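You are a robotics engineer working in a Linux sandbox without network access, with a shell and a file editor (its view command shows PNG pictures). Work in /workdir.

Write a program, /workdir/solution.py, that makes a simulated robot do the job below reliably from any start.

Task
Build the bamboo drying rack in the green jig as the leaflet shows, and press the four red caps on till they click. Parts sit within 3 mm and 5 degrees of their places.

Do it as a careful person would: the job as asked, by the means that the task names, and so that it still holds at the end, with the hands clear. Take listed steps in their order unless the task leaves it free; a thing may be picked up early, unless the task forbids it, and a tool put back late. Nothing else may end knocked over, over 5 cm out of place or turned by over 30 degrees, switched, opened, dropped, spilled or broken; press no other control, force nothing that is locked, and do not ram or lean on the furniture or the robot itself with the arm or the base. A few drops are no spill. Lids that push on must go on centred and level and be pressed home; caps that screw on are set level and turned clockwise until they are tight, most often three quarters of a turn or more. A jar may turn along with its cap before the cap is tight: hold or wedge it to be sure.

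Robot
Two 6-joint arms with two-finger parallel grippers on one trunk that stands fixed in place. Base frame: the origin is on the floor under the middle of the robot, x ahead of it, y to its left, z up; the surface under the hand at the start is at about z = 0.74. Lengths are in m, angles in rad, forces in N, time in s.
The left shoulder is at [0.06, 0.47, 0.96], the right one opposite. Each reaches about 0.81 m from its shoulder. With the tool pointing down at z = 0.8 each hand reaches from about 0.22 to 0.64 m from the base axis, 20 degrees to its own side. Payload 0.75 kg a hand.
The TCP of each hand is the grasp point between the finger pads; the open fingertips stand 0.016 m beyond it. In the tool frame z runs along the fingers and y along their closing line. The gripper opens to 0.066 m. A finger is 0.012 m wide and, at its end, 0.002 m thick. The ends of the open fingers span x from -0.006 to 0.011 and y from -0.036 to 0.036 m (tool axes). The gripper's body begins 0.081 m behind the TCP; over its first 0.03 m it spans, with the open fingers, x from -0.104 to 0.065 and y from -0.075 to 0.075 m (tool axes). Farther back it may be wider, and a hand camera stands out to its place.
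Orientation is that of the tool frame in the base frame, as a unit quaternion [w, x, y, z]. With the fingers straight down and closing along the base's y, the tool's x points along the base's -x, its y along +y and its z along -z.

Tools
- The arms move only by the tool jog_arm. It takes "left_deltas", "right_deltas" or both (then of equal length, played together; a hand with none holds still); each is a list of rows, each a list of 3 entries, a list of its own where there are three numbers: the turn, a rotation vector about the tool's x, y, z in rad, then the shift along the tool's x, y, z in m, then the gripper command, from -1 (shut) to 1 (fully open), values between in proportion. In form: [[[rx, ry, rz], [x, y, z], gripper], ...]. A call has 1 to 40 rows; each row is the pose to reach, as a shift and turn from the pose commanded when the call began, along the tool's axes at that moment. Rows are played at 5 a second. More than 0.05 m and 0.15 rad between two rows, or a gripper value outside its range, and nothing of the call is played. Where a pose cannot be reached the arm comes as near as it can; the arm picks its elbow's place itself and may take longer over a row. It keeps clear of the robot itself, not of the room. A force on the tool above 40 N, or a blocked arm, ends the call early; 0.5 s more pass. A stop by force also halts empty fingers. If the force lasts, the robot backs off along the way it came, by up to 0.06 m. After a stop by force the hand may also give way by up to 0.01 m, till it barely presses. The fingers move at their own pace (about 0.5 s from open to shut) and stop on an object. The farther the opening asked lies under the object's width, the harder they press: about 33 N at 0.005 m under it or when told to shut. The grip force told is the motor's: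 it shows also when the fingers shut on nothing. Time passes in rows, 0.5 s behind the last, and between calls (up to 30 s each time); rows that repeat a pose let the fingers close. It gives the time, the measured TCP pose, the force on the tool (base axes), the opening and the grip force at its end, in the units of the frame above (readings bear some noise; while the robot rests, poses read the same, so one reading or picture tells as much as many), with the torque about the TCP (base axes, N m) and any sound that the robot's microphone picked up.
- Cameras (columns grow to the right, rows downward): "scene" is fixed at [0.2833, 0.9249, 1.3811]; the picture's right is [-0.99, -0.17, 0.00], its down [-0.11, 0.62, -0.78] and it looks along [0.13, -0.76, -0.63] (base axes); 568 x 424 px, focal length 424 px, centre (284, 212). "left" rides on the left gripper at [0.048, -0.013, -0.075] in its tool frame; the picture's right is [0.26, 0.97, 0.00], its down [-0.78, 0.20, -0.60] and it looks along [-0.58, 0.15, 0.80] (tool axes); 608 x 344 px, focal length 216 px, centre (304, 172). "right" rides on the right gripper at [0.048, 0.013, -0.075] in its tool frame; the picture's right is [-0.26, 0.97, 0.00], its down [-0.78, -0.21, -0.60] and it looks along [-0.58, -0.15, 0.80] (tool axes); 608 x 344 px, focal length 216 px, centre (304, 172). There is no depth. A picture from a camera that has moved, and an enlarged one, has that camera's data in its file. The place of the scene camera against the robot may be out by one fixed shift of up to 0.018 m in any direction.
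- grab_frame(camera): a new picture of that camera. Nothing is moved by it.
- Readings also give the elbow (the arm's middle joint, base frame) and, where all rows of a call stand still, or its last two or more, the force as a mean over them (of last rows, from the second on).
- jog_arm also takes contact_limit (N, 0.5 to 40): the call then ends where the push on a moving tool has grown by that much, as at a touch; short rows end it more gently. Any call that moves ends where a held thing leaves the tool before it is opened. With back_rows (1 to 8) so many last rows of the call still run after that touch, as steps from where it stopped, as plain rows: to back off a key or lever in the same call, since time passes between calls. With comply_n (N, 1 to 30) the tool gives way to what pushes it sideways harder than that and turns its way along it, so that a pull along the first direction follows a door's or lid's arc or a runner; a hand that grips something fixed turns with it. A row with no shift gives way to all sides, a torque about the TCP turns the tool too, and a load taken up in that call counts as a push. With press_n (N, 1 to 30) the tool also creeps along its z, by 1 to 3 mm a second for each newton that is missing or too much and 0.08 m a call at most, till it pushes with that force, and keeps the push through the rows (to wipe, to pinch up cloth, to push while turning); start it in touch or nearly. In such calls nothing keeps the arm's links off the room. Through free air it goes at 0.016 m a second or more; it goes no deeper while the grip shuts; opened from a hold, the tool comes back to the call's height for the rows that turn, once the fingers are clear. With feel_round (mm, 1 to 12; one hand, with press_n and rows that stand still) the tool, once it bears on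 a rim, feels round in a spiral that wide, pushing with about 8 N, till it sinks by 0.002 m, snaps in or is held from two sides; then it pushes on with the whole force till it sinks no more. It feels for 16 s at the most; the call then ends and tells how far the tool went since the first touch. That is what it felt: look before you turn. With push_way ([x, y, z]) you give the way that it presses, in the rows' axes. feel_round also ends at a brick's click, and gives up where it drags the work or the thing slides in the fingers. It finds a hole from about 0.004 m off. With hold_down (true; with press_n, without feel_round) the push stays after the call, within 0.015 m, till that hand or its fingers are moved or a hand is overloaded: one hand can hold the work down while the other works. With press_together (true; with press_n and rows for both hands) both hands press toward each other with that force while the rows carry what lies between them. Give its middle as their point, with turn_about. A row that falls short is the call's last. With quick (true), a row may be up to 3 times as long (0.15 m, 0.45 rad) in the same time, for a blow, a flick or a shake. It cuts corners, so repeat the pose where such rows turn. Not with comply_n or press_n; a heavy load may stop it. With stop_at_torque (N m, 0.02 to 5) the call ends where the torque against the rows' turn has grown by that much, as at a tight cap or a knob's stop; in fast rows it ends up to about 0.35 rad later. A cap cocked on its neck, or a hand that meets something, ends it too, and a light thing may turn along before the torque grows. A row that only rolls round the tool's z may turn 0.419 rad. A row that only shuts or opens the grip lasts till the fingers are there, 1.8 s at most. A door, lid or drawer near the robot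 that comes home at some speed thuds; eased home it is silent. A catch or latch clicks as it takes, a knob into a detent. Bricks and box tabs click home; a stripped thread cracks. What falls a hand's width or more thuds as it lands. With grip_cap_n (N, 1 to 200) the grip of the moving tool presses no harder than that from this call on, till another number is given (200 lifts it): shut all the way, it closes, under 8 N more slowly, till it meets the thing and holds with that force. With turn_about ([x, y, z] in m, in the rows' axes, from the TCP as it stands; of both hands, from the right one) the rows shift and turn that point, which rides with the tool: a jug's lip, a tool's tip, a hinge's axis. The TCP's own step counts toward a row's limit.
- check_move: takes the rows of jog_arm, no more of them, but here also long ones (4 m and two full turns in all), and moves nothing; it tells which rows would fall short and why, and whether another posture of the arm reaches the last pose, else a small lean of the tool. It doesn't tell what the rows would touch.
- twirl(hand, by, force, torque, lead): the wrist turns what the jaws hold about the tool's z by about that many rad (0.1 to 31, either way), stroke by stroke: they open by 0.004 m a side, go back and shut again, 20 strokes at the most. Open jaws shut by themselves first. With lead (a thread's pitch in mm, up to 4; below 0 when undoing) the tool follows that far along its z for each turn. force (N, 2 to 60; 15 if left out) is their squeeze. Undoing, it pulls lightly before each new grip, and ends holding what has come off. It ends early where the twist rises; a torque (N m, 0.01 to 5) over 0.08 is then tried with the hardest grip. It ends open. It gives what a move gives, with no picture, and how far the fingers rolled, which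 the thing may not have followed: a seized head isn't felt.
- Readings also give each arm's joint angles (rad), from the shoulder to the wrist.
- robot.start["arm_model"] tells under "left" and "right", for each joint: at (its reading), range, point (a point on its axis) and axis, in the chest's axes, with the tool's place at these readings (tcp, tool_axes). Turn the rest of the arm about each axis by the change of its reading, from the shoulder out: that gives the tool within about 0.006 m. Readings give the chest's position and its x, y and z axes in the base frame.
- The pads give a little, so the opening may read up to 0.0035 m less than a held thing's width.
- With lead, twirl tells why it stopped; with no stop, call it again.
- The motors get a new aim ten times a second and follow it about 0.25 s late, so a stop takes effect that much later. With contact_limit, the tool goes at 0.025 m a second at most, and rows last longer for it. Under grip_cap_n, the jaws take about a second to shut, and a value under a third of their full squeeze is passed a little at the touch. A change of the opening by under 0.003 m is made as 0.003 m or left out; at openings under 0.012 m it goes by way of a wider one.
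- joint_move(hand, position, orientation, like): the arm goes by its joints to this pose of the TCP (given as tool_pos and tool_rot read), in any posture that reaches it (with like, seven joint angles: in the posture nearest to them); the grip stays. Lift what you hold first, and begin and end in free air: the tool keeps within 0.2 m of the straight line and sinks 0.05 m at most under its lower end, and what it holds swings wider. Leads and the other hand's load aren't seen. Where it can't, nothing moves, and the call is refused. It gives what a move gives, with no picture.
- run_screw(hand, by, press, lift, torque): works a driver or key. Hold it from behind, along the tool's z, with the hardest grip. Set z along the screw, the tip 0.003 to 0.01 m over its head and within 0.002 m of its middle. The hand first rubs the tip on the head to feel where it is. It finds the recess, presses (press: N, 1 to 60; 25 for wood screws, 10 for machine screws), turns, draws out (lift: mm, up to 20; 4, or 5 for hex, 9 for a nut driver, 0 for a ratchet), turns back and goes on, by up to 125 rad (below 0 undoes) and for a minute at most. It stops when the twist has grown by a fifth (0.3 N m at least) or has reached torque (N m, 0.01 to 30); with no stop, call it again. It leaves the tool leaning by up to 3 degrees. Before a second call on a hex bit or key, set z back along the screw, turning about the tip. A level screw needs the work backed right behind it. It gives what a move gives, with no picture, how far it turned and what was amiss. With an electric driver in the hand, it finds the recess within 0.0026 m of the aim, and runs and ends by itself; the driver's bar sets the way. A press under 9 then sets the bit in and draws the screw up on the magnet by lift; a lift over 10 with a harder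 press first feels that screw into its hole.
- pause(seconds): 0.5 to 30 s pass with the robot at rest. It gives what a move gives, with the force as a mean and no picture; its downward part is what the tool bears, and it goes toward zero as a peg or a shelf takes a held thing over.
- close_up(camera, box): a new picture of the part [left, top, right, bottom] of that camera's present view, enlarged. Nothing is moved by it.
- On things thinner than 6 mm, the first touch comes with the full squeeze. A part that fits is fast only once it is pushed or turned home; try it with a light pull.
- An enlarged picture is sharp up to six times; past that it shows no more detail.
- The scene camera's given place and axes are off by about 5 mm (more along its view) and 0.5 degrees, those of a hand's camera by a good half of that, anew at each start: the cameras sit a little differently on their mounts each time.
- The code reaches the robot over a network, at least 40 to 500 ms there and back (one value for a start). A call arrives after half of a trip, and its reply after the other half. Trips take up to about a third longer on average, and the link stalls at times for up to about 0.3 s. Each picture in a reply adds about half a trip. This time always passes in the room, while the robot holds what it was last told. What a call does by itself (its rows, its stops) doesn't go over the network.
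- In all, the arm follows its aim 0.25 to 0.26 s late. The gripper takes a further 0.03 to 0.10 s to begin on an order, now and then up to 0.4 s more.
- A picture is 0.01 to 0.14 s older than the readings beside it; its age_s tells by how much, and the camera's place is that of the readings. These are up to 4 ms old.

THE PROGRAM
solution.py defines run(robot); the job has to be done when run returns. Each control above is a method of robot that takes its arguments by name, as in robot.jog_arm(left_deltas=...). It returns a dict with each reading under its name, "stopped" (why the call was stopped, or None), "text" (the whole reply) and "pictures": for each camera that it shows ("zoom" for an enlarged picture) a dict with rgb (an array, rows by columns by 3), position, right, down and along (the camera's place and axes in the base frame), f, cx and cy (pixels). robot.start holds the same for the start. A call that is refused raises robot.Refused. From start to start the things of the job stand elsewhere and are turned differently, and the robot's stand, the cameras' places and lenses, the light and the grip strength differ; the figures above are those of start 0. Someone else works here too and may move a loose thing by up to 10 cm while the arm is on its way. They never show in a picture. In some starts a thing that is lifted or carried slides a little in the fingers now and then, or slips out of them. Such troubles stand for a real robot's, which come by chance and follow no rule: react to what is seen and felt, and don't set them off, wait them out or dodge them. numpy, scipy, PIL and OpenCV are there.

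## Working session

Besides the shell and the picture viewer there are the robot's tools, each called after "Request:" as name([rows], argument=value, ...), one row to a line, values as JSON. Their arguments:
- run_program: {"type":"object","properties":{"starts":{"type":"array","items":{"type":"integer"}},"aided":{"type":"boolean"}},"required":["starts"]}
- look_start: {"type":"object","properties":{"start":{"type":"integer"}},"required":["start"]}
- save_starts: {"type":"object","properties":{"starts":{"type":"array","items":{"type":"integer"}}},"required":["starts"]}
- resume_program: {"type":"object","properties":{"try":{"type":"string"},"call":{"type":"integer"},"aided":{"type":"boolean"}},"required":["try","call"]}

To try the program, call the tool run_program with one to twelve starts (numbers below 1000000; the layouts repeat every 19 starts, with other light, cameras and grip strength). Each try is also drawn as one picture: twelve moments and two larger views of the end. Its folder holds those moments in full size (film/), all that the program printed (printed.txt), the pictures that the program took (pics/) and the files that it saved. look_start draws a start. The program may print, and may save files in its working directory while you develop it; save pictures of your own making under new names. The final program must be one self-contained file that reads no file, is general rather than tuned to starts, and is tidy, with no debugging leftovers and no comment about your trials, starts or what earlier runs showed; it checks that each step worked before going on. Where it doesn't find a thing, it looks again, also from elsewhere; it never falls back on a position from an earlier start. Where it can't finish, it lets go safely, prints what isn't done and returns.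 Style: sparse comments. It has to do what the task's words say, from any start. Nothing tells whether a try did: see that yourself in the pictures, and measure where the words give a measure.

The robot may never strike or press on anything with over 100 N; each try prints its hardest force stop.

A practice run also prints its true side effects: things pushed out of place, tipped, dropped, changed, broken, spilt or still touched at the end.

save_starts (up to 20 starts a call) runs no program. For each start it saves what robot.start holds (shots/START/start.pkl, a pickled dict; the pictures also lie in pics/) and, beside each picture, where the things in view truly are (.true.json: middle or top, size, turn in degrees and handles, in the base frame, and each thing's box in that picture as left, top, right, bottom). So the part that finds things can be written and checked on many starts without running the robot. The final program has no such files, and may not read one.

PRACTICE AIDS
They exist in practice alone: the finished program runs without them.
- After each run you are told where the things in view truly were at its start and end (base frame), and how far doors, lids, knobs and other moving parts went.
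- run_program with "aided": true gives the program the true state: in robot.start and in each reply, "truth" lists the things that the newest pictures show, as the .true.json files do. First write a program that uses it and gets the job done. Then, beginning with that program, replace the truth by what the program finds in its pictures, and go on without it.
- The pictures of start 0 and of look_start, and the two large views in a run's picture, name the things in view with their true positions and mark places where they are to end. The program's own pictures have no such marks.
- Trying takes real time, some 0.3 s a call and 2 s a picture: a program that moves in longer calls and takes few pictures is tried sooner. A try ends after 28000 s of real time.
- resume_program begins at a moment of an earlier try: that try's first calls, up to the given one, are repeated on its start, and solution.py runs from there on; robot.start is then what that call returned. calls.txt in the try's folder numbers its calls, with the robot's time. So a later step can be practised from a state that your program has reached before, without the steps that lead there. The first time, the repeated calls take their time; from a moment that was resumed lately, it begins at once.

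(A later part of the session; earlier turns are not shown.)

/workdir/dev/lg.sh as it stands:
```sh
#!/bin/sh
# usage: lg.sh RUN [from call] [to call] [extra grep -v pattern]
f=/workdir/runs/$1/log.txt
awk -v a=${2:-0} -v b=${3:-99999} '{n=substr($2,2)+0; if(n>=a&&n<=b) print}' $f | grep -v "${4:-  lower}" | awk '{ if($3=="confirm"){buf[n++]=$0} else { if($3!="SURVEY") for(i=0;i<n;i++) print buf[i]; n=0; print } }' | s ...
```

```bash
cd /workdir; dev/lg.sh 026_start2 60 430 | head -120
```

```text
#74 SURVEY {'foot': 2, 'rail': 2, 'slat': 5, 'cover': 2, 'cap': 3}
#79 confirm foot fit 78 [597.4 230.8 742. ] yaw 81.1 roll -2.0 pitch 0.2 share 0.81 shown 1.00 colour 0.57
#79 WAY direct foot [597.4 230.8 742. ] yaw 81.1 roll -2.0 pitch 0.2 left cost 1.8 lean 10 at [2.1 -0. 19.8] open 0.044 -> [407.6 91.8 752.8] yaw 180.0 roll 0.0 pitch 0.0
#81 pregrasp fit 81 [-0.6 0.5 0.7] mm [-0.4 0. 0.5] deg share 0.66 shown 0.00 colour 0.92
#93 picked foot gap 23.1
#97 in_hand fit 82 [-0.3 0. 0.4] mm [0.3 0.2 -0.4] deg share 0.91 n 74
#99 in_hand fit 87 [0. 0.2 0.7] mm [-0.1 -0.5 -0.2] deg share 0.76 n 61
#99 LOOSE 1 fit 88 [-0. 0.7 2. ] mm [0.5 0.1 -0.4] deg share 0.88 n 70
#99 LOOSE 10 fit 91 [3.6 0.9 2.4] mm [0.5 0.4 -0.6] deg share 0.95 n 75
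#99 anchor [0.7 0.7 0.4] mm [0.1 0. -0. ] deg
#111 slide [-3.8 -3.1 1.9] [0.1 -0. -0.4] lag 4.0 F [-1.3 -0.1 2.4]
#112 slide [3.2 -1.5 4.1] [0.1 -0.5 0.5] lag 7.7 F [0.1 -8.5 7.7]
#113 slide [4.4 -0.4 5.9] [-0.5 -0.9 1.1] lag 12.0 F [-4.6 -1.6 6.4]
#114 slide [5.3 0.9 5.8] [-0.6 -0.4 1.1] lag 11.2 F [-1.8 3.4 7.2]
#114 seated foot [-5.4 -0.7 5.8] yaw 1.1 roll 0.6 pitch -0.4 lag 11.2
#122 confirm foot fit 96 [417.7 94.7 757.5] yaw -177.9 roll -0.7 pitch -2.6 share 0.82 shown 1.00 colour 0.44
#122 VERIFY foot False [10.1 2.9 4.7] yaw -177.8 roll -0.7 pitch -2.6
#126 confirm foot fit 100 [417.8 94.6 757. ] yaw -177.9 roll -0.3 pitch -3.0 share 0.88 shown 1.00 colour 0.44
#126 WAY direct foot [417.8 94.6 757. ] yaw -177.9 roll -0.3 pitch -3.0 left cost 0.0 lean 0 at [0. 0. 19.] open 0.044 -> [407.6 91.8 752.8] yaw 180.0 roll 0.0 pitch 0.0
#128 pregrasp fit 103 [-0.2 0.6 -0.2] mm [-0. 0. -0.1] deg share 0.86 shown 0.00 colour 1.00
#139 picked foot gap 23.1
#143 in_hand fit 104 [-0.2 0.4 0.9] mm [0.6 -0.5 -0.3] deg share 0.86 n 75
#145 in_hand fit 109 [-0.1 0.3 0.7] mm [0.4 -0.5 -0.3] deg share 0.87 n 76
#145 anchor [0.4 0.7 0.2] mm [0. -0. -0.] deg
#152 slide [0.4 -2.7 -1.4] [-0. -0.1 0.4] lag 0.7 F [6.9 -6.1 -1.9]
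#153 slide [-0.2 -1.9 2.9] [0.1 -0.3 0.5] lag 9.6 F [3.2 -4.6 0.6]
#154 slide [-0.5 -1.3 4.1] [-0.2 0. 0.8] lag 12.3 F [-1.9 0.4 8.1]
#155 slide [-1.1 -0.2 3.7] [0.1 0.1 0.7] lag 8.9 F [-8.2 8.9 11.7]
#155 seated foot [1.2 0.2 3.7] yaw 0.7 roll -0.1 pitch 0.1 lag 8.9
#163 confirm foot fit 117 [407.5 90.6 753.7] yaw -179.9 roll 0.2 pitch 0.1 share 0.79 shown 1.00 colour 0.46
#163 VERIFY foot True [0. -1. 0.3] yaw -179.8 roll 0.0 pitch 0.0
#168 confirm foot fit 123 [679.7 -182.8 740.3] yaw -86.9 roll -2.5 pitch 0.1 share 0.82 shown 0.95 colour 0.97
#168 WAY relay foot [679.7 -182.8 740.3] yaw -86.9 roll -2.5 pitch 0.1 right cost 4.2 lean 45 at [-73.9 -4.1 39.6] open 0.044 -> [407.6 138.8 752.8] yaw -0.0 roll 0.0 pit
#170 pregrasp fit 126 [-0.8 1.2 -1.5] mm [0. -0.1 -0.1] deg share 0.74 shown 0.00 colour 0.96
#178 picked foot gap 6.6
#182 in_hand fit 127 [1.2 0.9 0.3] mm [1. 0.7 -0.2] deg share 0.70 n 103
#182 LOOSE 5 fit 128 [-1.8 5.7 -2.2] mm [0.7 -1.5 -3.2] deg share 0.77 n 129
#199 confirm foot fit 135 [409.3 133.2 751.5] yaw 1.8 roll 0.8 pitch 0.1 share 0.73 shown 1.00 colour 0.44
#199 WAY direct foot [409.3 133.2 751.5] yaw 1.8 roll 0.8 pitch 0.1 left cost 0.0 lean 0 at [0. 0. 19.] open 0.038 -> [407.7 335.8 752.8] yaw -0.0 roll 0.0 pitch 0.0
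#201 pregrasp fit 136 [-0.3 -1. -0.3] mm [-0.4 -0. 0.1] deg share 0.80 shown 0.00 colour 1.00
#212 picked foot gap 23.1
#216 in_hand fit 137 [0.3 -0.1 1.3] mm [-0.4 0.1 -0.1] deg share 0.88 n 76
#218 in_hand fit 142 [0.4 -0. 1.3] mm [-0. -0.1 0.1] deg share 0.90 n 77
#218 anchor [1.9 0.1 -0.5] mm [0.1 -0. 0.1] deg
#228 slide [0.4 -2.8 -0.6] [-0.1 0.3 0.3] lag 0.4 F [4.9 -0.4 0. ]
#229 slide [-0.9 -1.7 1.8] [-0.1 -0.1 0.1] lag 6.1 F [1.7 -4.2 -0.5]
#230 slide [-1.3 -1.2 1.5] [-0.4 -0.1 0. ] lag 6.2 F [1.5 -2.6 4.2]
#231 slide [-2.1 0.2 0.7] [-0.2 0.3 -0. ] lag 3.4 F [-4.2 1.7 2.5]
#231 seated foot [-2.2 0.1 0.7] yaw -0.0 roll -0.2 pitch -0.3 lag 3.4
#239 confirm foot fit 150 [407.4 336. 753.6] yaw -0.3 roll -0.1 pitch 0.1 share 0.84 shown 1.00 colour 0.55
#239 VERIFY foot True [-0.1 0.1 0.2] yaw -0.2 roll -0.0 pitch 0.0
#243 confirm rail fit 155 [467.3 415.2 741.6] yaw -4.7 roll -0.0 pitch 0.2 share 0.87 shown 1.00 colour 0.86
#243 WAY direct rail [467.3 415.2 741.6] yaw -4.7 roll -0.0 pitch 0.2 left cost 0.0 lean 0 at [21. 0. 19.] open 0.044 -> [482.6 213.3 770.8] yaw -90.0 roll 0.0 pitch 0.0
#245 pregrasp fit 157 [-0. -0.1 0.2] mm [0.3 -0.1 0. ] deg share 0.98 shown 0.00 colour 0.97
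#257 picked rail gap 23.4
#261 in_hand fit 158 [0.8 0.4 -0.3] mm [-0.3 -0.5 -0. ] deg share 0.88 n 129
#263 in_hand fit 163 [0.8 0.4 -0.1] mm [-0.6 -0.4 -0.1] deg share 0.86 n 124
#263 anchor [0.2 -0.3 -0. ] mm [0. -0. 0.1] deg
#270 PECK rail stirred left -2.8
#271 PECK rail stirred left -4.9
#272 in_hand fit 169 [0.5 0.2 -0.6] mm [-0.2 -0.9 1.1] deg share 0.77 n 85
#272 LOOSE 1 fit 170 [0.7 0.1 -0.6] mm [-0.5 -5.4 -0.2] deg share 0.83 n 110
#272 PECK rail high end left 4.5
#285 in_hand fit 174 [0. 0.1 0.1] mm [-0.6 0. -0.2] deg share 0.81 n 104
#285 anchor [0.3 -0.5 0. ] mm [0. 0. 0.1] deg
#293 PECK rail stirred left -4.4
#294 in_hand fit 180 [-0.5 -0.2 0.4] mm [-0.2 -1.7 0.6] deg share 0.81 n 83
#294 LOOSE 1 fit 181 [0.3 -0.1 -0.4] mm [-0.3 -4.5 -0.2] deg share 0.85 n 108
#294 PECK rail high end left 4.5
#316 in_hand fit 185 [-0.1 -0.1 0.4] mm [0. -0.5 -0.3] deg share 0.82 n 102
#316 anchor [0.2 -0.6 0.3] mm [0. 0. 0.] deg
#326 PECK rail stirred left 3.9
#327 PECK rail stirred left 3.9
#328 PECK rail stirred left 3.8
#329 PECK rail stirred left 3.6
#330 PECK rail stirred left 3.7
#331 PECK rail stirred left 3.1
#332 PECK rail stirred left 3.1
#340 in_hand fit 191 [0.3 -0.1 0.1] mm [-0.2 -0.1 -0.2] deg share 0.81 n 98
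#340 LOOSE 1 fit 192 [0.9 0.3 -1.4] mm [-1.7 -0.7 -0.5] deg share 0.87 n 106
#340 anchor [-0.2 0.3 0. ] mm [0. 0. 0.] deg
#346 PECK rail stirred left -0.9
#347 PECK rail stirred left -2.4
#348 PECK rail stirred left -8.8
#349 in_hand fit 197 [-0.9 -0.1 0.9] mm [-0.2 -1.6 0.7] deg share 0.73 n 90
#349 LOOSE 1 fit 198 [-0.4 -0.1 0.7] mm [-0.1 -4.1 0.1] deg share 0.90 n 103
#349 PECK rail high end left 0.5
#365 in_hand fit 202 [0. -0. 0.] mm [0. -0.1 0.1] deg share 0.82 n 94
#365 LOOSE 10 fit 206 [0.5 -0. -1.7] mm [-0.7 -2.8 -0.5] deg share 0.92 n 120
#365 anchor [0.2 0. -0.2] mm [0.1 -0. 0.1] deg
#376 PECK rail stirred left -3.5
#377 in_hand fit 208 [0.1 -0.2 0.5] mm [-0.2 -1.2 0.6] deg share 0.78 n 90
#377 LOOSE 1 fit 209 [0.7 -0.3 0.3] mm [-0.7 -3.5 0.1] deg share 0.85 n 104
#377 PECK rail high end left 4.6
#387 in_hand fit 213 [-0. -0.2 -0. ] mm [-0.3 -0. -0. ] deg share 0.86 n 107
#387 anchor [0.4 -0. -0.4] mm [0.1 -0. 0.1] deg
#395 PECK rail stirred left -7.4
#396 in_hand fit 219 [-0. -0.2 -1. ] mm [0.2 -1.3 0.8] deg share 0.66 n 76
#396 LOOSE 1 fit 220 [1. -0.3 -1.3] mm [-0.2 -5.8 0.1] deg share 0.82 n 81
#396 PECK rail high end left 3.9
#410 PRINT Trouble: a rail did not go in.
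#421 confirm foot fit 230 [407.8 87.1 754.4] yaw -179.8 roll 15.2 pitch -0.3 share 0.77 shown 1.00 colour 0.54
#421 VERIFY foot False [0.3 -4.7 1.6] yaw -179.7 roll 15.2 pitch -0.3
```

```bash
cd /workdir; cat dev/tr.py; python dev/tr.py 026_start2 0.41 0.215 239 263 272 285 294 316 340 349 365 377 387 396 421; dev/lg.sh 026_start2 262 345 XXX
```

```text
import pickle,sys,numpy as np
run=sys.argv[1]
d=pickle.load(open('/workdir/runs/%s/dbg.pkl'%run,'rb'))
J=np.array([float(sys.argv[2]),float(sys.argv[3]),.752])
for n in map(int,sys.argv[4:]):
    out=[]
    for name,c,yaw,tilt in d['truths'].get(n,[]):
        c=(np.array(c)-J)*1e3
        if abs(c[0])<100 and abs(c[1])<140 and 'slat' not in name: out.append('%s(%.0f,%.0f,%.0f y%s)'%(name.split()[-1][:4],*c,yaw))
    print(n,' '.join(out))
239 foot(-1,-118,29 y-90.0) foot(0,122,27 y90.0)
263 foot(-1,-118,29 y-90.0) rail(77,0,84 y-90.0) foot(0,122,27 y90.0)
272 foot(-1,-118,29 y-90.0) rail(74,0,55 y-91.0) foot(-1,122,27 y90.0)
285 foot(-1,-118,29 y-90.0) rail(76,-3,83 y-90.0) foot(3,122,30 y90.0)
294 foot(-1,-117,29 y-90.0) rail(75,1,54 y-90.0) foot(1,122,30 y90.0)
316 foot(-1,-118,29 y-90.0) rail(77,-3,82 y-90.0) foot(-1,121,27 y90.0)
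340 foot(1,-118,29 y-90.0) rail(74,-4,78 y-90.0) foot(1,123,27 y90.0)
349 foot(0,-116,29 y-90.0) rail(72,4,50 y-91.0) foot(-1,124,28 y90.0)
365 foot(0,-118,29 y-90.0) rail(77,-2,82 y-90.0) foot(0,123,27 y90.0)
377 foot(0,-117,29 y-90.0) rail(74,1,55 y-90.0) foot(-1,122,27 y90.0)
387 foot(0,-118,29 y-90.0) rail(78,-2,82 y-90.0) foot(-1,121,27 y90.0)
396 foot(0,-118,29 y-90.0) rail(74,2,50 y-90.0) foot(-1,123,27 y90.0)
421 foot(0,-118,29 y-90.0)
#263 in_hand fit 163 [0.8 0.4 -0.1] mm [-0.6 -0.4 -0.1] deg share 0.86 n 124
#263 anchor [0.2 -0.3 -0. ] mm [0. -0. 0.1] deg
#263 lower [-1.9 0.6 -59. ] [0.26, -0.03, -0.13] lag 4.8 free 3.2 F [0.3 -0.5 2.2]
#264 lower [-0.8 0.5 -53.1] [0.29, 0.04, -0.14] lag 4.9 free 3.2 F [1.1 -0.2 2.9]
#265 lower [0.1 0.4 -47.9] [0.16, -0.16, -0.12] lag 5.3 free 3.2 F [1. -0.4 2. ]
#266 lower [-0.3 0.9 -43.1] [0.2, -0.08, -0.05] lag 4.3 free 3.2 F [0.9 -0.8 2.3]
#267 lower [0.6 0.5 -40. ] [0.14, -0.2, 0.0] lag 3.3 free 3.2 F [-1.7 1.2 1.7]
#268 lower [0.7 0.5 -39.1] [0.09, -0.24, 0.06] lag 4.0 free 3.2 F [-3.6 2.4 2.3]
#270 PECK rail stirred left -2.8
#271 PECK rail stirred left -4.9
#272 in_hand fit 169 [0.5 0.2 -0.6] mm [-0.2 -0.9 1.1] deg share 0.77 n 85
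#272 LOOSE 1 fit 170 [0.7 0.1 -0.6] mm [-0.5 -5.4 -0.2] deg share 0.83 n 110
#272 PECK rail high end left 4.5
#273 lower [0.4 -0.9 14.2] [0.0, 0.0, 0.0] lag 0.8 free 1.0 F [-3.3 2.4 -0.7]
#274 lower [0.3 -1. 14.2] [0.0, 0.0, 0.0] lag 0.8 free 1.0 F [-3.5 2. -0.2]
#275 lower [0.4 -0.9 14.2] [0.0, 0.0, 0.0] lag 0.8 free 1.0 F [-3.1 2.2 0.9]
#276 lower [0.3 -0.9 14.2] [0.0, 0.0, 0.0] lag 0.8 free 1.0 F [-6. 4.3 0.5]
#277 lower [0.2 -0.8 14.1] [0.0, 0.0, 0.0] lag 0.9 free 1.0 F [-6.6 3.9 -0.1]
#278 lower [-0.3 0.7 13.5] [0.0, 0.0, 0.0] lag 1.5 free 1.0 F [-7.3 5.9 0.3]
#279 lower [-1.3 1.2 12.3] [0.0, 0.0, 0.0] lag -11.7 free 0.0 F [8. -5.1 -2.8]
#280 lower [-1.5 1.3 10.7] [0.0, 0.0, 0.0] lag -13.2 free 0.0 F [8.4 -5.7 -5.8]
#281 lower [-1. 1.4 7. ] [0.0, 0.0, 0.0] lag -12.4 free 0.0 F [9.2 -4.4 -5.2]
#282 lower [-1.1 1.5 1.8] [0.0, 0.0, 0.0] lag -10.2 free 0.0 F [9.3 -4.7 -3.7]
#283 lower [-0.5 0.7 -1. ] [0.0, 0.0, 0.0] lag -10.5 free 0.0 F [8.8 -6.4 -4.1]
#285 in_hand fit 174 [0. 0.1 0.1] mm [-0.6 0. -0.2] deg share 0.81 n 104
#285 anchor [0.3 -0.5 0. ] mm [0. 0. 0.1] deg
#285 lower [-0.7 3. -59.4] [0.53, 0.15, -0.13] lag 5.4 free 3.2 F [-0.4 0.1 2.4]
#286 lower [0.6 2. -53.3] [0.56, 0.09, -0.06] lag 5.3 free 3.2 F [0.2 0. 2.2]
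#287 lower [-0.1 0.3 -48.4] [0.03, 0.2, 0.13] lag 6.0 free 3.2 F [0.9 0.1 2. ]
#288 lower [0.5 0.1 -43.6] [-0.14, -0.1, 0.13] lag 5.1 free 3.2 F [-1.8 0.6 1.8]
#289 lower [-0.3 0.6 -41.3] [-0.07, 0.04, 0.26] lag 5.2 free 3.2 F [0.2 -1.1 2.5]
#290 lower [-0.2 0.4 -40.5] [-0.03, 0.08, 0.26] lag 5.9 free 3.2 F [-0.2 -0.7 1.8]
#291 lower [-0.3 0.3 -39.4] [-0.04, 0.07, 0.17] lag 6.3 free 3.2 F [0.1 -0.6 3.8]
#293 PECK rail stirred left -4.4
#294 in_hand fit 180 [-0.5 -0.2 0.4] mm [-0.2 -1.7 0.6] deg share 0.81 n 83
#294 LOOSE 1 fit 181 [0.3 -0.1 -0.4] mm [-0.3 -4.5 -0.2] deg share 0.85 n 108
#294 PECK rail high end left 4.5
#295 lower [-0.9 -1.5 14.4] [0.0, 0.0, 0.0] lag 1.6 free 1.0 F [-7.9 5.6 0.6]
#296 lower [-1.4 -1.1 14.3] [0.0, 0.0, 0.0] lag 1.7 free 1.0 F [-7.8 4.7 2.3]
#297 lower [-1.5 -1. 14.4] [0.0, 0.0, 0.0] lag 1.5 free 1.0 F [-5.5 4.2 1.5]
#298 lower [-1.6 -1. 14.4] [0.0, 0.0, 0.0] lag 1.5 free 1.0 F [-7.3 5.3 0.6]
#299 lower [-1.6 -1. 14.4] [0.0, 0.0, 0.0] lag 1.6 free 1.0 F [-2.5 2.9 1.5]
#300 lower [-1.7 -1. 14.5] [0.0, 0.0, 0.0] lag 1.4 free 1.0 F [-2.8 2.8 1.7]
#301 lower [-1.7 -0.9 14.5] [0.0, 0.0, 0.0] lag 1.4 free 1.0 F [1.6 0.3 1.2]
#302 lower [-1.6 -0.8 14.5] [0.0, 0.0, 0.0] lag 1.4 free 1.0 F [0. 2.2 1.5]
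#303 lower [-1.6 -0.8 14.5] [0.0, 0.0, 0.0] lag 1.4 free 1.0 F [3.8 -0.6 2.8]
#304 lower [-1.5 -0.8 14.5] [0.0, 0.0, 0.0] lag 1.4 free 1.0 F [3.4 -0.2 2.5]
#305 lower [-1.3 -0.8 14.9] [0.0, 0.0, 0.0] lag 1.0 free 1.0 F [6.4 -3. 3. ]
#306 lower [-1.1 -0.9 15. ] [0.0, 0.0, 0.0] lag 1.0 free 1.0 F [6.8 -2.6 3.8]
#308 lower [-2.2 -1.1 13.7] [0.0, 0.0, 0.0] lag -9.9 free 0.0 F [-0.5 0. -3.3]
#309 lower [-2.2 -0.9 12.1] [0.0, 0.0, 0.0] lag -11.3 free 0.0 F [-0.7 0.6 -3.7]
#310 lower [-1.2 -1.2 11. ] [0.0, 0.0, 0.0] lag -13.3 free 0.0 F [2.3 -0.8 -4.5]
#311 lower [-1.2 -1. 8.2] [0.0, 0.0, 0.0] lag -13.5 free 0.0 F [3.4 -2.5 -5.2]
#312 lower [-0.1 -0.8 5.6] [0.0, 0.0, 0.0] lag -13.8 free 0.0 F [2. -0.8 -4.4]
#313 lower [-0.2 -0.5 3.1] [0.0, 0.0, 0.0] lag -14.4 free 0.0 F [2.1 0. -5. ]
#314 lower [-0.1 0.5 -0.9] [0.0, 0.0, 0.0] lag -13.3 free 0.0 F [4. -2.7 -4.8]
#316 in_hand fit 185 [-0.1 -0.1 0.4] mm [0. -0.5 -0.3] deg share 0.82 n 102
#316 anchor [0.2 -0.6 0.3] mm [0. 0. 0.] deg
#316 lower [0. 2.9 -59.9] [1.05, 0.57, -0.17] lag 5.6 free 3.2 F [1. 0. 2.3]
#317 lower [1.3 0.5 -50.4] [0.21, -0.15, -0.13] lag 2.0 free 3.2 F [-7.4 4.7 -0.1]
#318 lower [1.1 0.5 -46.8] [0.08, -0.17, 0.03] lag 3.0 free 3.2 F [-4.7 3.9 0.8]
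#319 lower [0.4 1. -44.1] [0.15, -0.08, 0.16] lag 3.7 free 3.2 F [-3.3 3. 1.2]
#320 lower [-0.5 1.5 -42.4] [0.23, 0.14, 0.22] lag 4.5 free 3.2 F [-1.5 1.3 1.7]
#321 lower [-0.9 1.7 -42. ] [0.31, 0.25, 0.21] lag 6.2 free 3.2 F [0.5 -1.2 3.3]
#322 lower [-0.8 1. -40.6] [0.18, 0.28, 0.24] lag 6.5 free 3.2 F [-0.2 0.2 4.1]
#323 lower [-0.7 -0.2 -40.5] [0.03, 0.14, 0.05] lag 7.9 free 3.9 F [-4.6 3.5 4.3]
#324 lower [-0.7 -0.3 -40.5] [0.03, 0.14, 0.04] lag 9.4 free 3.9 F [0.1 -0.1 6.8]
#326 PECK rail stirred left 3.9
#327 PECK rail stirred left 3.9
#328 PECK rail stirred left 3.8
#329 PECK rail stirred left 3.6
#330 PECK rail stirred left 3.7
#331 PECK rail stirred left 3.1
#332 PECK rail stirred left 3.1
#333 lower [-5. -6.5 -0.2] [0.0, 0.0, 0.0] lag -7.0 free 1.0 F [3.5 -1.5 -1.3]
#334 lower [-4.5 -5.8 -0.3] [0.0, 0.0, 0.0] lag -6.9 free 1.0 F [6. -4. -3.]
#335 lower [-3.1 -4.6 0.2] [0.0, 0.0, 0.0] lag -7.4 free 1.0 F [10.3 -6.2 -1.2]
#336 lower [-1. -1.4 0.1] [0.0, 0.0, 0.0] lag -7.3 free 1.0 F [5.6 -3.5 -1.9]
#337 lower [0.1 0.2 -0.4] [0.0, 0.0, 0.0] lag -6.8 free 1.0 F [1.9 -1.4 -3.2]
#338 lower [-0.2 0.7 -1.2] [0.0, 0.0, 0.0] lag -10.4 free 0.0 F [-1. 0. -4.3]
#340 in_hand fit 191 [0.3 -0.1 0.1] mm [-0.2 -0.1 -0.2] deg share 0.81 n 98
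#340 LOOSE 1 fit 192 [0.9 0.3 -1.4] mm [-1.7 -0.7 -0.5] deg share 0.87 n 106
#340 anchor [-0.2 0.3 0. ] mm [0. 0. 0.] deg
#340 lower [-0.5 3.6 -52.4] [0.56, -1.77, 0.52] lag 0.2 free 3.2 F [1.1 -0.8 -0.3]
#341 lower [-0.4 0.3 -45.3] [0.14, -1.05, 0.05] lag -1.6 free 3.2 F [4.1 -3.4 0.2]
#342 lower [-1.7 -1. -41.3] [-0.06, -0.16, -0.2] lag -1.1 free 3.2 F [4. -3.3 -0.2]
#343 lower [-1.2 0.4 -41. ] [-0.03, -0.03, -0.05] lag 1.3 free 3.2 F [1.3 -1. 1.4]
#344 lower [-0.7 0.5 -39.3] [0.04, 0.03, -0.05] lag 1.1 free 3.2 F [3.7 -1.7 0.8]
```

View /workdir/runs/026_start2/film.png

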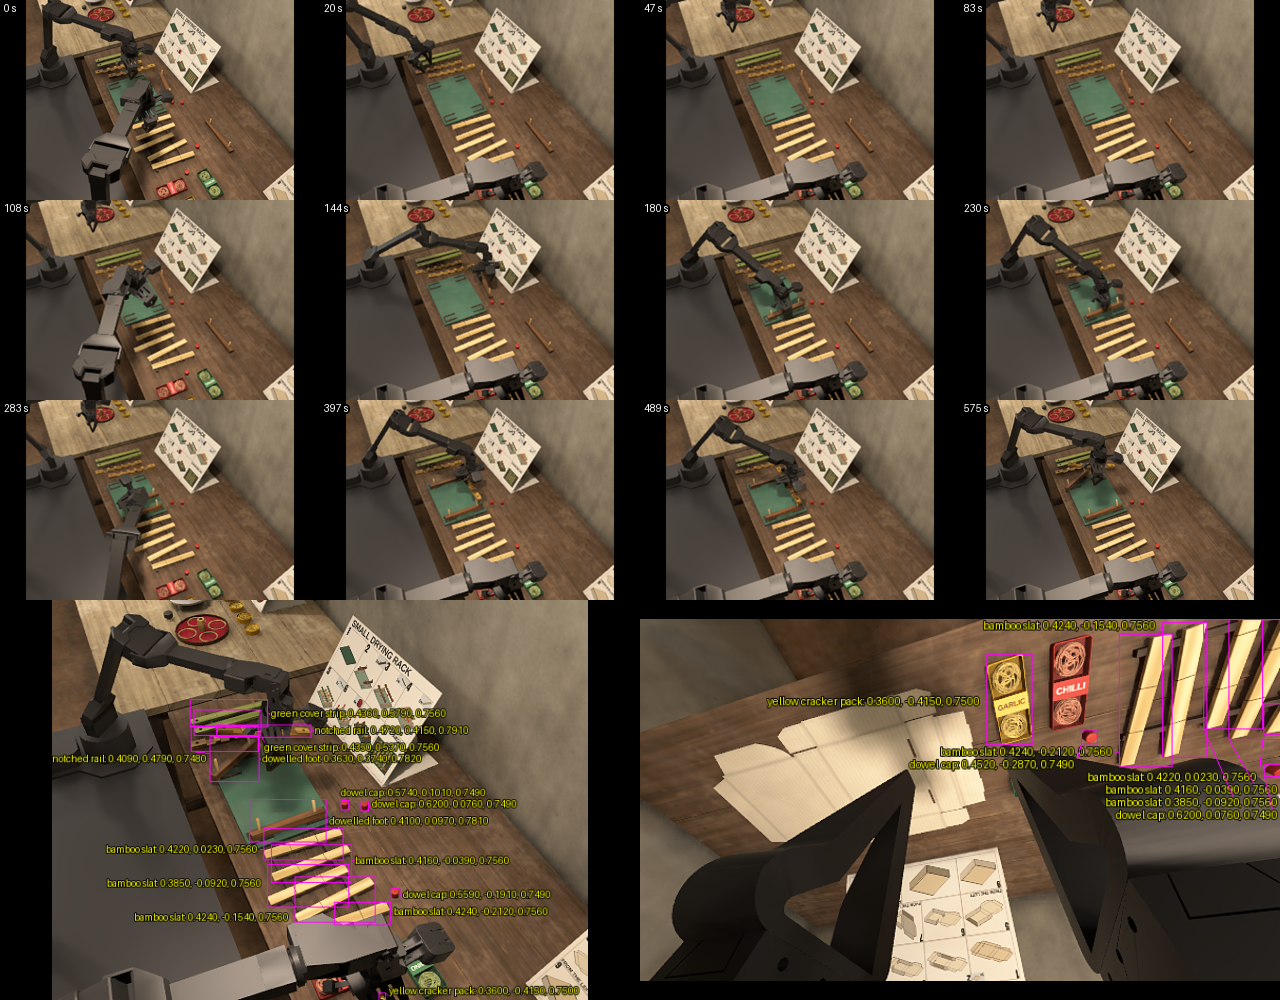

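```bash
cd /workdir; python dev/tr.py 026_start2 0.41 0.215 145 158 159 160 161 162 163 164 165 166 167 168 182 196 197 198 199 201 216 218 239; python dev/show.py 026_start2 117
```

```text
145 foot(0,-117,49 y-90.0)
158 foot(0,-123,27 y-90.0)
159 foot(0,-123,27 y-90.0)
160 foot(0,-123,27 y-90.0)
161 foot(0,-123,27 y-90.0)
162 foot(0,-123,27 y-90.0)
163 foot(0,-123,27 y-90.0)
164 foot(0,-123,27 y-90.0)
165 foot(0,-123,27 y-90.0)
166 foot(0,-123,27 y-90.0)
167 foot(0,-123,27 y-90.0)
168 foot(0,-123,27 y-90.0)
182 foot(-1,-118,29 y-90.0) foot(-1,-77,78 y90.0)
196 foot(-1,-118,29 y-90.0) foot(2,-81,27 y92.0)
197 foot(-1,-118,29 y-90.0) foot(2,-81,27 y92.0)
198 foot(-1,-118,29 y-90.0) foot(2,-81,27 y92.0)
199 foot(-1,-118,29 y-90.0) foot(2,-81,27 y92.0)
201 foot(-1,-118,29 y-90.0) foot(2,-81,27 y92.0)
216 foot(-1,-118,29 y-90.0) foot(2,118,89 y90.0)
218 foot(-1,-118,29 y-90.0) foot(2,121,63 y89.0)
239 foot(-1,-118,29 y-90.0) foot(0,122,27 y90.0)
```

View /workdir/pics/a.png

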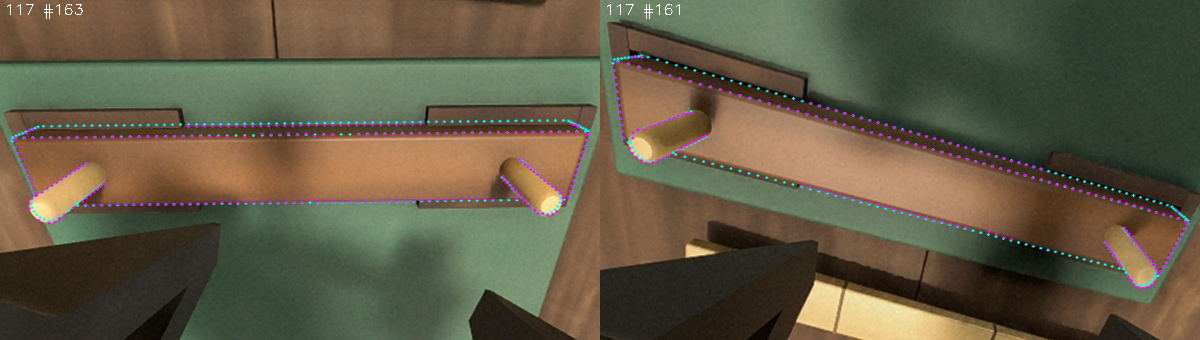

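```bash
cd /workdir; dev/lg.sh 026_start2 169 197 XXX; sed -n '178,184p' runs/026_start2/calls.txt | cut -c1-200; dev/lg.sh 026_start2 97 114 XXX
```

```text
#170 pregrasp fit 126 [-0.8 1.2 -1.5] mm [0. -0.1 -0.1] deg share 0.74 shown 0.00 colour 0.96
#170 lower [2. -0.3 -36.8] [0.3, -0.74, -0.04] lag -2.2 free 2.5 F [-9.4 -8.6 3.1]
#171 lower [1.2 -1.3 -28.9] [-0.2, -0.46, 0.03] lag -1.9 free 2.5 F [-9.7 -6.6 2.2]
#172 lower [-1.3 -1.4 -24.9] [-0.3, 0.48, 0.09] lag 2.0 free 2.5 F [-4.4 -2.9 3.3]
#173 lower [-0.7 -1.5 -18.9] [-0.24, 0.34, -0.01] lag 2.0 free 2.5 F [-3.4 -1.7 2.4]
#174 lower [0.7 -0.2 -11.5] [0.12, -0.23, 0.05] lag 0.6 free 2.5 F [-9.1 -6. 2. ]
#175 lower [1.2 0.1 -7.2] [0.2, -0.32, 0.06] lag 0.1 free 2.5 F [-6.4 -4. 2.9]
#176 lower [0.6 0.5 -3.2] [0.17, -0.25, 0.07] lag -1.5 free 2.9 F [-10.9 -7.4 3.8]
#177 lower [0.5 0.6 -0.2] [0.21, -0.35, 0.08] lag -1.6 free 3.6 F [-10.6 -6.6 3.1]
#178 picked foot gap 6.6
#182 in_hand fit 127 [1.2 0.9 0.3] mm [1. 0.7 -0.2] deg share 0.70 n 103
#182 LOOSE 5 fit 128 [-1.8 5.7 -2.2] mm [0.7 -1.5 -3.2] deg share 0.77 n 129
#183 lower [-2.5 -2. -34.3] [-0.07, 0.58, 0.24] lag 4.4 free 2.6 F [-0.3 -0.5 1.7]
#184 lower [-0.3 -1. -27.2] [0.23, 0.01, -0.11] lag 3.2 free 2.6 F [-1.9 -0.5 1.2]
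#185 lower [1. -0.9 -22.8] [0.13, -0.1, -0.51] lag 4.7 free 2.6 F [1.4 2.4 2.2]
#186 lower [-0.2 -1.1 -17.5] [-0.02, 0.15, -0.09] lag 5.5 free 2.6 F [1. 2.1 1.8]
#187 lower [0.4 -0.7 -13.8] [-0.17, 0.05, -0.02] lag 6.6 free 2.6 F [2.8 3.5 1.8]
#188 lower [0.2 -1.6 -13.5] [-0.54, -0.18, 0.24] lag 9.9 free 2.6 F [-0.3 1.1 4.1]
#189 lower [0.1 -2.4 -13.7] [-0.97, -0.14, 0.38] lag 13.6 free 2.6 F [1.8 2.1 6.6]
#189 lower [0.1 -2.4 -27.7] [0.0, 0.0, 0.0] lag 13.6 free 5.8 F [1.8 2.1 6.6]
#190 lower [-0. -4. -27.2] [0.0, 0.0, 0.0] lag 19.0 free 5.8 F [-1.2 -0.1 10.8]
178 276.8 s jog_arm
179 278.0 s jog_arm
180 279.7 s jog_arm
181 283.4 s jog_arm
182 283.5 s grab_frame
183 285.2 s jog_arm
184 286.2 s jog_arm
#97 in_hand fit 82 [-0.3 0. 0.4] mm [0.3 0.2 -0.4] deg share 0.91 n 74
#99 in_hand fit 87 [0. 0.2 0.7] mm [-0.1 -0.5 -0.2] deg share 0.76 n 61
#99 LOOSE 1 fit 88 [-0. 0.7 2. ] mm [0.5 0.1 -0.4] deg share 0.88 n 70
#99 LOOSE 10 fit 91 [3.6 0.9 2.4] mm [0.5 0.4 -0.6] deg share 0.95 n 75
#99 anchor [0.7 0.7 0.4] mm [0.1 0. -0. ] deg
#99 lower [3.6 0.7 -16. ] [-0.64, 4.22, 0.2] lag -9.9 free 3.2 F [6. -6.5 -3.9]
#100 lower [0. 1.3 -18.7] [0.48, 2.57, -0.22] lag 2.1 free 3.2 F [-4.5 5.9 1.8]
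#101 lower [0.7 -0.3 -12.7] [0.28, 0.88, 0.39] lag 2.0 free 3.2 F [-5.3 4.5 1.5]
#102 lower [0.5 0.3 -8.1] [0.04, 0.43, 0.23] lag 1.6 free 3.2 F [-5.5 4.6 1.3]
#103 lower [-0.5 1.2 -7.2] [-0.05, 0.16, 0.12] lag 3.4 free 3.2 F [-5.7 4.9 3.3]
#104 lower [-0.3 1.1 -4.9] [-0.15, 0.12, 0.36] lag 3.5 free 3.2 F [-5.2 4. 3.7]
#105 lower [-0.6 1.4 -4.7] [-0.06, 0.15, 0.23] lag 5.0 free 3.7 F [-1.5 1.6 2.4]
#106 lower [-1.4 2. -4.4] [0.2, 0.28, 0.05] lag 6.3 free 3.7 F [-2.2 0.4 3.5]
#107 lower [-1.4 2.1 -3.9] [0.3, 0.38, 0.0] lag 7.2 free 3.7 F [1.7 -1.3 4.1]
#108 lower [-1.4 1.8 -3.1] [0.6, 0.31, 0.17] lag 8.0 free 3.7 F [0.6 -0.2 4.6]
#109 lower [-0.4 0.6 -1.5] [0.29, -0.01, 0.24] lag 7.9 free 3.7 F [-2.2 1.1 3.8]
#110 lower [-0.3 0. -0.5] [0.25, -0.01, 0.19] lag 8.3 free 3.8 F [1.2 -2.3 3. ]
#111 slide [-3.8 -3.1 1.9] [0.1 -0. -0.4] lag 4.0 F [-1.3 -0.1 2.4]
#112 slide [3.2 -1.5 4.1] [0.1 -0.5 0.5] lag 7.7 F [0.1 -8.5 7.7]
#113 slide [4.4 -0.4 5.9] [-0.5 -0.9 1.1] lag 12.0 F [-4.6 -1.6 6.4]
#114 slide [5.3 0.9 5.8] [-0.6 -0.4 1.1] lag 11.2 F [-1.8 3.4 7.2]
#114 seated foot [-5.4 -0.7 5.8] yaw 1.1 roll 0.6 pitch -0.4 lag 11.2
```

```bash
cd /workdir; for r in 026_start0 026_start3 026_start4; do echo == $r; dev/lg.sh $r 0 3000 | grep -E "PRINT|seated|VERIFY .* False|OFF|TEXT" | grep -v "heard: snap" | cut -c1-140 | awk '{printf "%s | ", $0} NR%2==0{print ""}'; done
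```

```text
== 026_start0
#111 seated foot [-1.4 0.3 -0.2] yaw -0.1 roll 0.1 pitch -0.3 lag 5.1 | #141 PRINT Trouble: a pose is out of reach. | 
#200 PRINT Trouble: a pose is out of reach. | #263 PRINT Trouble: a pose is out of reach. | 
#327 PRINT Trouble: a pose is out of reach. | #386 PRINT Trouble: a pose is out of reach. | 
#450 PRINT Trouble: a pose is out of reach. | #511 PRINT Trouble: a pose is out of reach. | 
#583 PRINT Trouble: a pose is out of reach. | #660 seated rail [-0.4 -0.2 0.9] yaw -0.1 roll 0.1 pitch -0.1 lag 4.2 | 
#728 seated rail [-0.2 1.4 0.5] yaw 0.1 roll 0.1 pitch -0.1 lag 2.3 | #782 seated slat [-0.1 0.4 0.9] yaw -0.1 roll 0.3 pitch 0.4 lag -1.5 | 
#832 seated slat [0.1 0.5 -0.3] yaw -0.2 roll 0.5 pitch 0.3 lag 1.6 | #840 VERIFY slat False [-2.9 1.3 -0.1] yaw -0.0 roll 0.0 pitch 0.0 | 
#844 VERIFY slat False [-2.9 1.4 -0.1] yaw -0.0 roll -0.0 pitch 0.0 | #955 seated slat [0. -0.7 0.3] yaw -0.7 roll 0.3 pitch 0.0 lag 2.4 | 
#1040 seated slat [0.4 -1. 0.8] yaw -0.5 roll 0.1 pitch -0.1 lag 1.4 | #1114 seated slat [0.6 0.2 -1.1] yaw 0.2 roll 0.2 pitch 0.6 lag -0.7 | 
#1129 VERIFY slat False [2.2 2.1 0.1] yaw -0.0 roll -0.0 pitch 0.0 | #1133 VERIFY slat False [2.2 1.8 0.1] yaw -0.0 roll -0.0 pitch -0.0 | 
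#1167 VERIFY slat False [1.4 -0.3 -0.1] yaw 0.1 roll -7.4 pitch -0.0 | #1196 TEXT stopped in row 5 (left hand): the held thing left the tool; the commanded pose is now the measured one  | 
#1196 OFF left [4. -0.1 35.9] mm [0.2 0.7 -0.2] deg q [0.08, 0.16, 2.22, 0.03, 0.8, 0.08] rows 7  | #1196 PRINT Trouble: the left arm stopped. | 
#1264 seated cover [-0.1 -0.9 1. ] yaw 0.1 roll -0.2 pitch -0.2 lag 1.7 | #1311 seated cover [0.5 -1. 1. ] yaw 0.2 roll -0.0 pitch 0.0 lag 1.5 | 
#1357 TEXT None  | #1358 seated cap [-0.7 -0.6 0.7] yaw -0.2 roll 0.2 pitch -0.1 lag -0.0 | 
#1399 OFF right [-8.3 -6.1 -9.6] mm [0.3 -0.3 -0.3] deg q [1.18, 0.56, 1.87, -0.15, 0.29, 0.23] rows 1 ["right hand out of reach, approached | #1399 PRINT Trouble: a pose is out of reach. | 
#1406 OFF right [18.8 4.1 23.9] mm [-1. 2.5 0.4] deg q [0.59, 0.89, 0.96, 0.12, 0.91, -0.29] rows 8  | #1458 OFF right [-2.8 2. -3.6] mm [0.1 -0.1 0.1] deg q [1.18, 0.56, 1.87, -0.18, 0.27, 0.26] rows 1 ["right hand out of reach, approached as | 
#1458 PRINT Trouble: a pose is out of reach. | #1465 OFF right [21.3 -1.2 23.8] mm [-0.1 2.7 0. ] deg q [0.64, 0.88, 0.99, -0.05, 0.85, 0.1] rows 8  | 
#1511 OFF right [18.8 -0.4 23.9] mm [-0.2 2.8 0.2] deg q [0.64, 0.87, 0.98, -0.04, 0.91, 0.1] rows 6  | #1517 OFF right [-1.4 0.4 -3.2] mm [-0.5 -0.2 0.2] deg q [1.17, 0.55, 1.88, -0.13, 0.28, 0.21] rows 1 ["right hand out of reach, approached  | 
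#1517 PRINT Trouble: a pose is out of reach. | #1579 OFF right [-1.2 0.7 -1.7] mm [-0.1 0.1 -0. ] deg q [1.17, 0.56, 1.87, -0.14, 0.27, 0.22] rows 1 ["right hand out of reach, approached  | 
#1579 PRINT Trouble: a pose is out of reach. | #1699 OFF right [-14.5 -4. -139.3] mm [-0.1 -0.3 -1. ] deg q [1.17, 0.56, 1.87, -0.15, 0.27, 0.23] rows 1 ["right hand out of reach, approac | 
#1699 PRINT Trouble: a pose is out of reach. | #1762 OFF right [-1.9 1.7 -5. ] mm [-0.1 0.9 -0.5] deg q [1.18, 0.56, 1.86, -0.16, 0.28, 0.23] rows 1 ["right hand out of reach, approached  | 
#1762 PRINT Trouble: a pose is out of reach. | #1870 TEXT None  | 
#1871 seated cap [-0.4 0.9 -0.1] yaw -0.3 roll -0.4 pitch 0.1 lag -0.1 | #1910 TEXT None  | 
#1911 seated cap [0.4 -1.5 -0.5] yaw 0.0 roll 0.0 pitch 0.1 lag 0.2 | #1952 TEXT None  | 
#1953 seated cap [0.4 -0.8 0.1] yaw 0.1 roll -0.1 pitch 0.0 lag 0.1 | #1968 VERIFY slat False [-0.2 -0.5 -0.8] yaw 0.0 roll -11.0 pitch -0.2 | 
#1984 OFF left [-14.7 -0.1 -32.7] mm [-0.9 -5.1 0.1] deg q [1.07, 0.61, 1.46, -0.0, 1.09, -0.01] rows 5  | #1985 OFF left [-16.9 -0.1 -38.8] mm [-0.9 -5.9 0.2] deg q [1.07, 0.61, 1.46, -0.0, 1.09, -0.01] rows 5  | 
#2011 OFF left [-14.6 -0. -32.8] mm [-0.8 -5.1 0.1] deg q [1.07, 0.61, 1.46, -0.0, 1.09, -0.01] rows 5  | #2012 OFF left [-17.1 -0.1 -38.8] mm [-0.9 -6. 0. ] deg q [1.07, 0.61, 1.46, -0.0, 1.09, -0.01] rows 5  | 
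== 026_start3
#109 seated foot [0.1 1.8 2. ] yaw 1.5 roll -0.6 pitch -0.9 lag 10.4 | #190 seated foot [0.4 1. 2.7] yaw 0.3 roll -0.2 pitch -0.1 lag 6.1 | 
#268 seated rail [-0.9 1.1 0.9] yaw 0.1 roll 0.1 pitch -0.1 lag 6.6 | #320 seated rail [-0.5 -0.5 1. ] yaw 0.1 roll -0.1 pitch -0.1 lag 4.6 | 
#409 seated slat [0.1 0.2 0.6] yaw 0.2 roll 1.5 pitch -0.5 lag 4.1 | #499 seated slat [-0.1 0.2 0.5] yaw 0.0 roll -0.8 pitch 0.5 lag -5.2 | 
#592 seated slat [-0.3 0.4 0. ] yaw 0.0 roll -0.2 pitch 0.2 lag -5.3 | #646 seated slat [0.3 -0.4 7. ] yaw -1.4 roll -0.0 pitch -0.2 lag -10.9 | 
#654 VERIFY slat False [-1.5 -0.7 -0.1] yaw 179.6 roll -0.0 pitch -0.0 | #659 VERIFY slat False [-1.5 -0.6 0.1] yaw 179.6 roll -0.0 pitch 0.0 | 
#687 VERIFY slat False [3.7 -0.8 -0.3] yaw 179.6 roll 0.6 pitch 0.1 | #691 VERIFY slat False [3.8 -0.8 -0.1] yaw 179.6 roll 0.1 pitch 0.2 | 
#773 seated slat [-0.1 0.2 1.4] yaw -0.8 roll -1.9 pitch 0.7 lag -10.3 | #781 VERIFY slat False [3.1 -0.4 -0.1] yaw -0.9 roll 0.0 pitch 0.0 | 
#786 VERIFY slat False [2.9 -0.2 -0. ] yaw -0.8 roll -0.0 pitch -0.0 | #857 seated cover [-1.6 -2.2 0.8] yaw -0.1 roll -0.6 pitch -0.6 lag 3.1 | 
#903 seated cover [-0.2 -0.5 1.1] yaw -0.1 roll 0.1 pitch 0.1 lag 5.0 | #999 OFF left [-26.6 0.1 -23. ] mm [0.6 -5.4 -0.2] deg q [0.49, 0.5, 1.74, 0.03, 0.66, -0.01] rows 5  | 
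#1000 TEXT None  | #1000 OFF left [-28.8 -0.1 -24.6] mm [0.4 -5.6 -0.4] deg q [0.49, 0.51, 1.74, 0.02, 0.67, 0.0] rows 5  | 
#1001 seated cap [0.5 1.1 -6.3] yaw -0.1 roll 0.6 pitch -0.2 lag 0.1 | #1095 TEXT None  | 
#1096 seated cap [-0.7 0.4 -1.2] yaw 0.1 roll 0.2 pitch -0.1 lag 0.4 | #1145 TEXT None  | 
#1146 seated cap [-1.1 -2.6 -0.3] yaw -0.0 roll -0.3 pitch -0.4 lag 0.1 | #1192 TEXT None  | 
#1193 seated cap [0.6 -0.8 -1.5] yaw 0.2 roll -0.6 pitch 0.2 lag 0.3 | == 026_start4
#108 seated foot [-0.1 -0.9 2.9] yaw 0.7 roll -0.1 pitch 0.1 lag 6.9 | #187 seated foot [-0.7 -0.2 0.3] yaw -0.5 roll -0.3 pitch -0.3 lag 2.7 | 
#239 seated rail [-1.3 -0.8 0.3] yaw 0.2 roll 0.0 pitch -0.3 lag 3.7 | #310 seated rail [-0.2 -0.5 1.3] yaw -0.2 roll -0.0 pitch -0.0 lag 3.6 | 
#363 seated slat [0.3 0.5 0.2] yaw -0.0 roll 0.3 pitch 0.1 lag 3.4 | #410 seated slat [-0.3 -0.3 0.2] yaw -0.0 roll -0.1 pitch -0.0 lag 2.7 | 
#454 seated slat [0.4 0. 1.3] yaw -0.3 roll -0.0 pitch 0.0 lag 0.6 | #462 VERIFY slat False [2.6 -0.2 -0.2] yaw 0.0 roll 0.0 pitch 0.0 | 
#466 VERIFY slat False [2.7 0.3 -0.1] yaw -0.1 roll 0.0 pitch -0.0 | #539 seated slat [-0.3 -0.9 2.8] yaw -0.2 roll -0.8 pitch 1.2 lag -3.4 | 
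#547 VERIFY slat False [1.6 -0.1 -0.2] yaw -0.0 roll 0.0 pitch 0.0 | #551 VERIFY slat False [1.6 0.4 -0.1] yaw -0.1 roll -0.0 pitch -0.0 | 
#667 seated slat [0.4 -0.4 0.5] yaw 0.2 roll 0.2 pitch -0.4 lag 0.9 | #725 seated cover [-0.5 -1. 1.1] yaw 0.0 roll -0.2 pitch 0.2 lag 3.6 | 
#770 seated cover [0. -1. 1.2] yaw 0.1 roll -0.1 pitch -0.1 lag 1.7 | #815 TEXT None  | 
#816 seated cap [-0.9 1. -1.3] yaw 0.3 roll 0.1 pitch -0.4 lag -0.0 | #862 TEXT None  | 
#863 seated cap [1. -1.1 -0. ] yaw 0.4 roll -0.4 pitch -0.1 lag 0.1 | #882 PRINT Trouble: a cap has been moved. | 
#890 VERIFY slat False [5. -0.4 0.2] yaw -0.1 roll -0.1 pitch -0.0 | #1028 TEXT None  | 
#1029 seated cap [-0.6 -0.4 0.4] yaw -0.1 roll 0.1 pitch -0.0 lag -0.4 | #1074 TEXT None  | 
#1075 seated cap [-1.2 -1. -0.4] yaw -0.3 roll -0.4 pitch -0.4 lag -0.2 | #1105 OFF left [-17.4 3.5 -26.7] mm [-0.7 -4.7 -0.3] deg q [0.81, 0.37, 1.9, -0.07, 0.89, -0.02] rows 5  | 
#1133 OFF left [-17.3 3.6 -26.7] mm [-0.7 -4.6 -0.3] deg q [0.81, 0.37, 1.9, -0.07, 0.89, -0.02] rows 5  | #1162 OFF left [-17.4 3.2 -26.7] mm [-0.6 -4.8 -0.2] deg q [0.81, 0.37, 1.9, -0.07, 0.88, -0.02] rows 5  | 
#1191 OFF left [-18.3 3.2 -26.8] mm [-0.7 -4.8 -0.2] deg q [0.81, 0.37, 1.9, -0.07, 0.89, -0.02] rows 5  | 
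```

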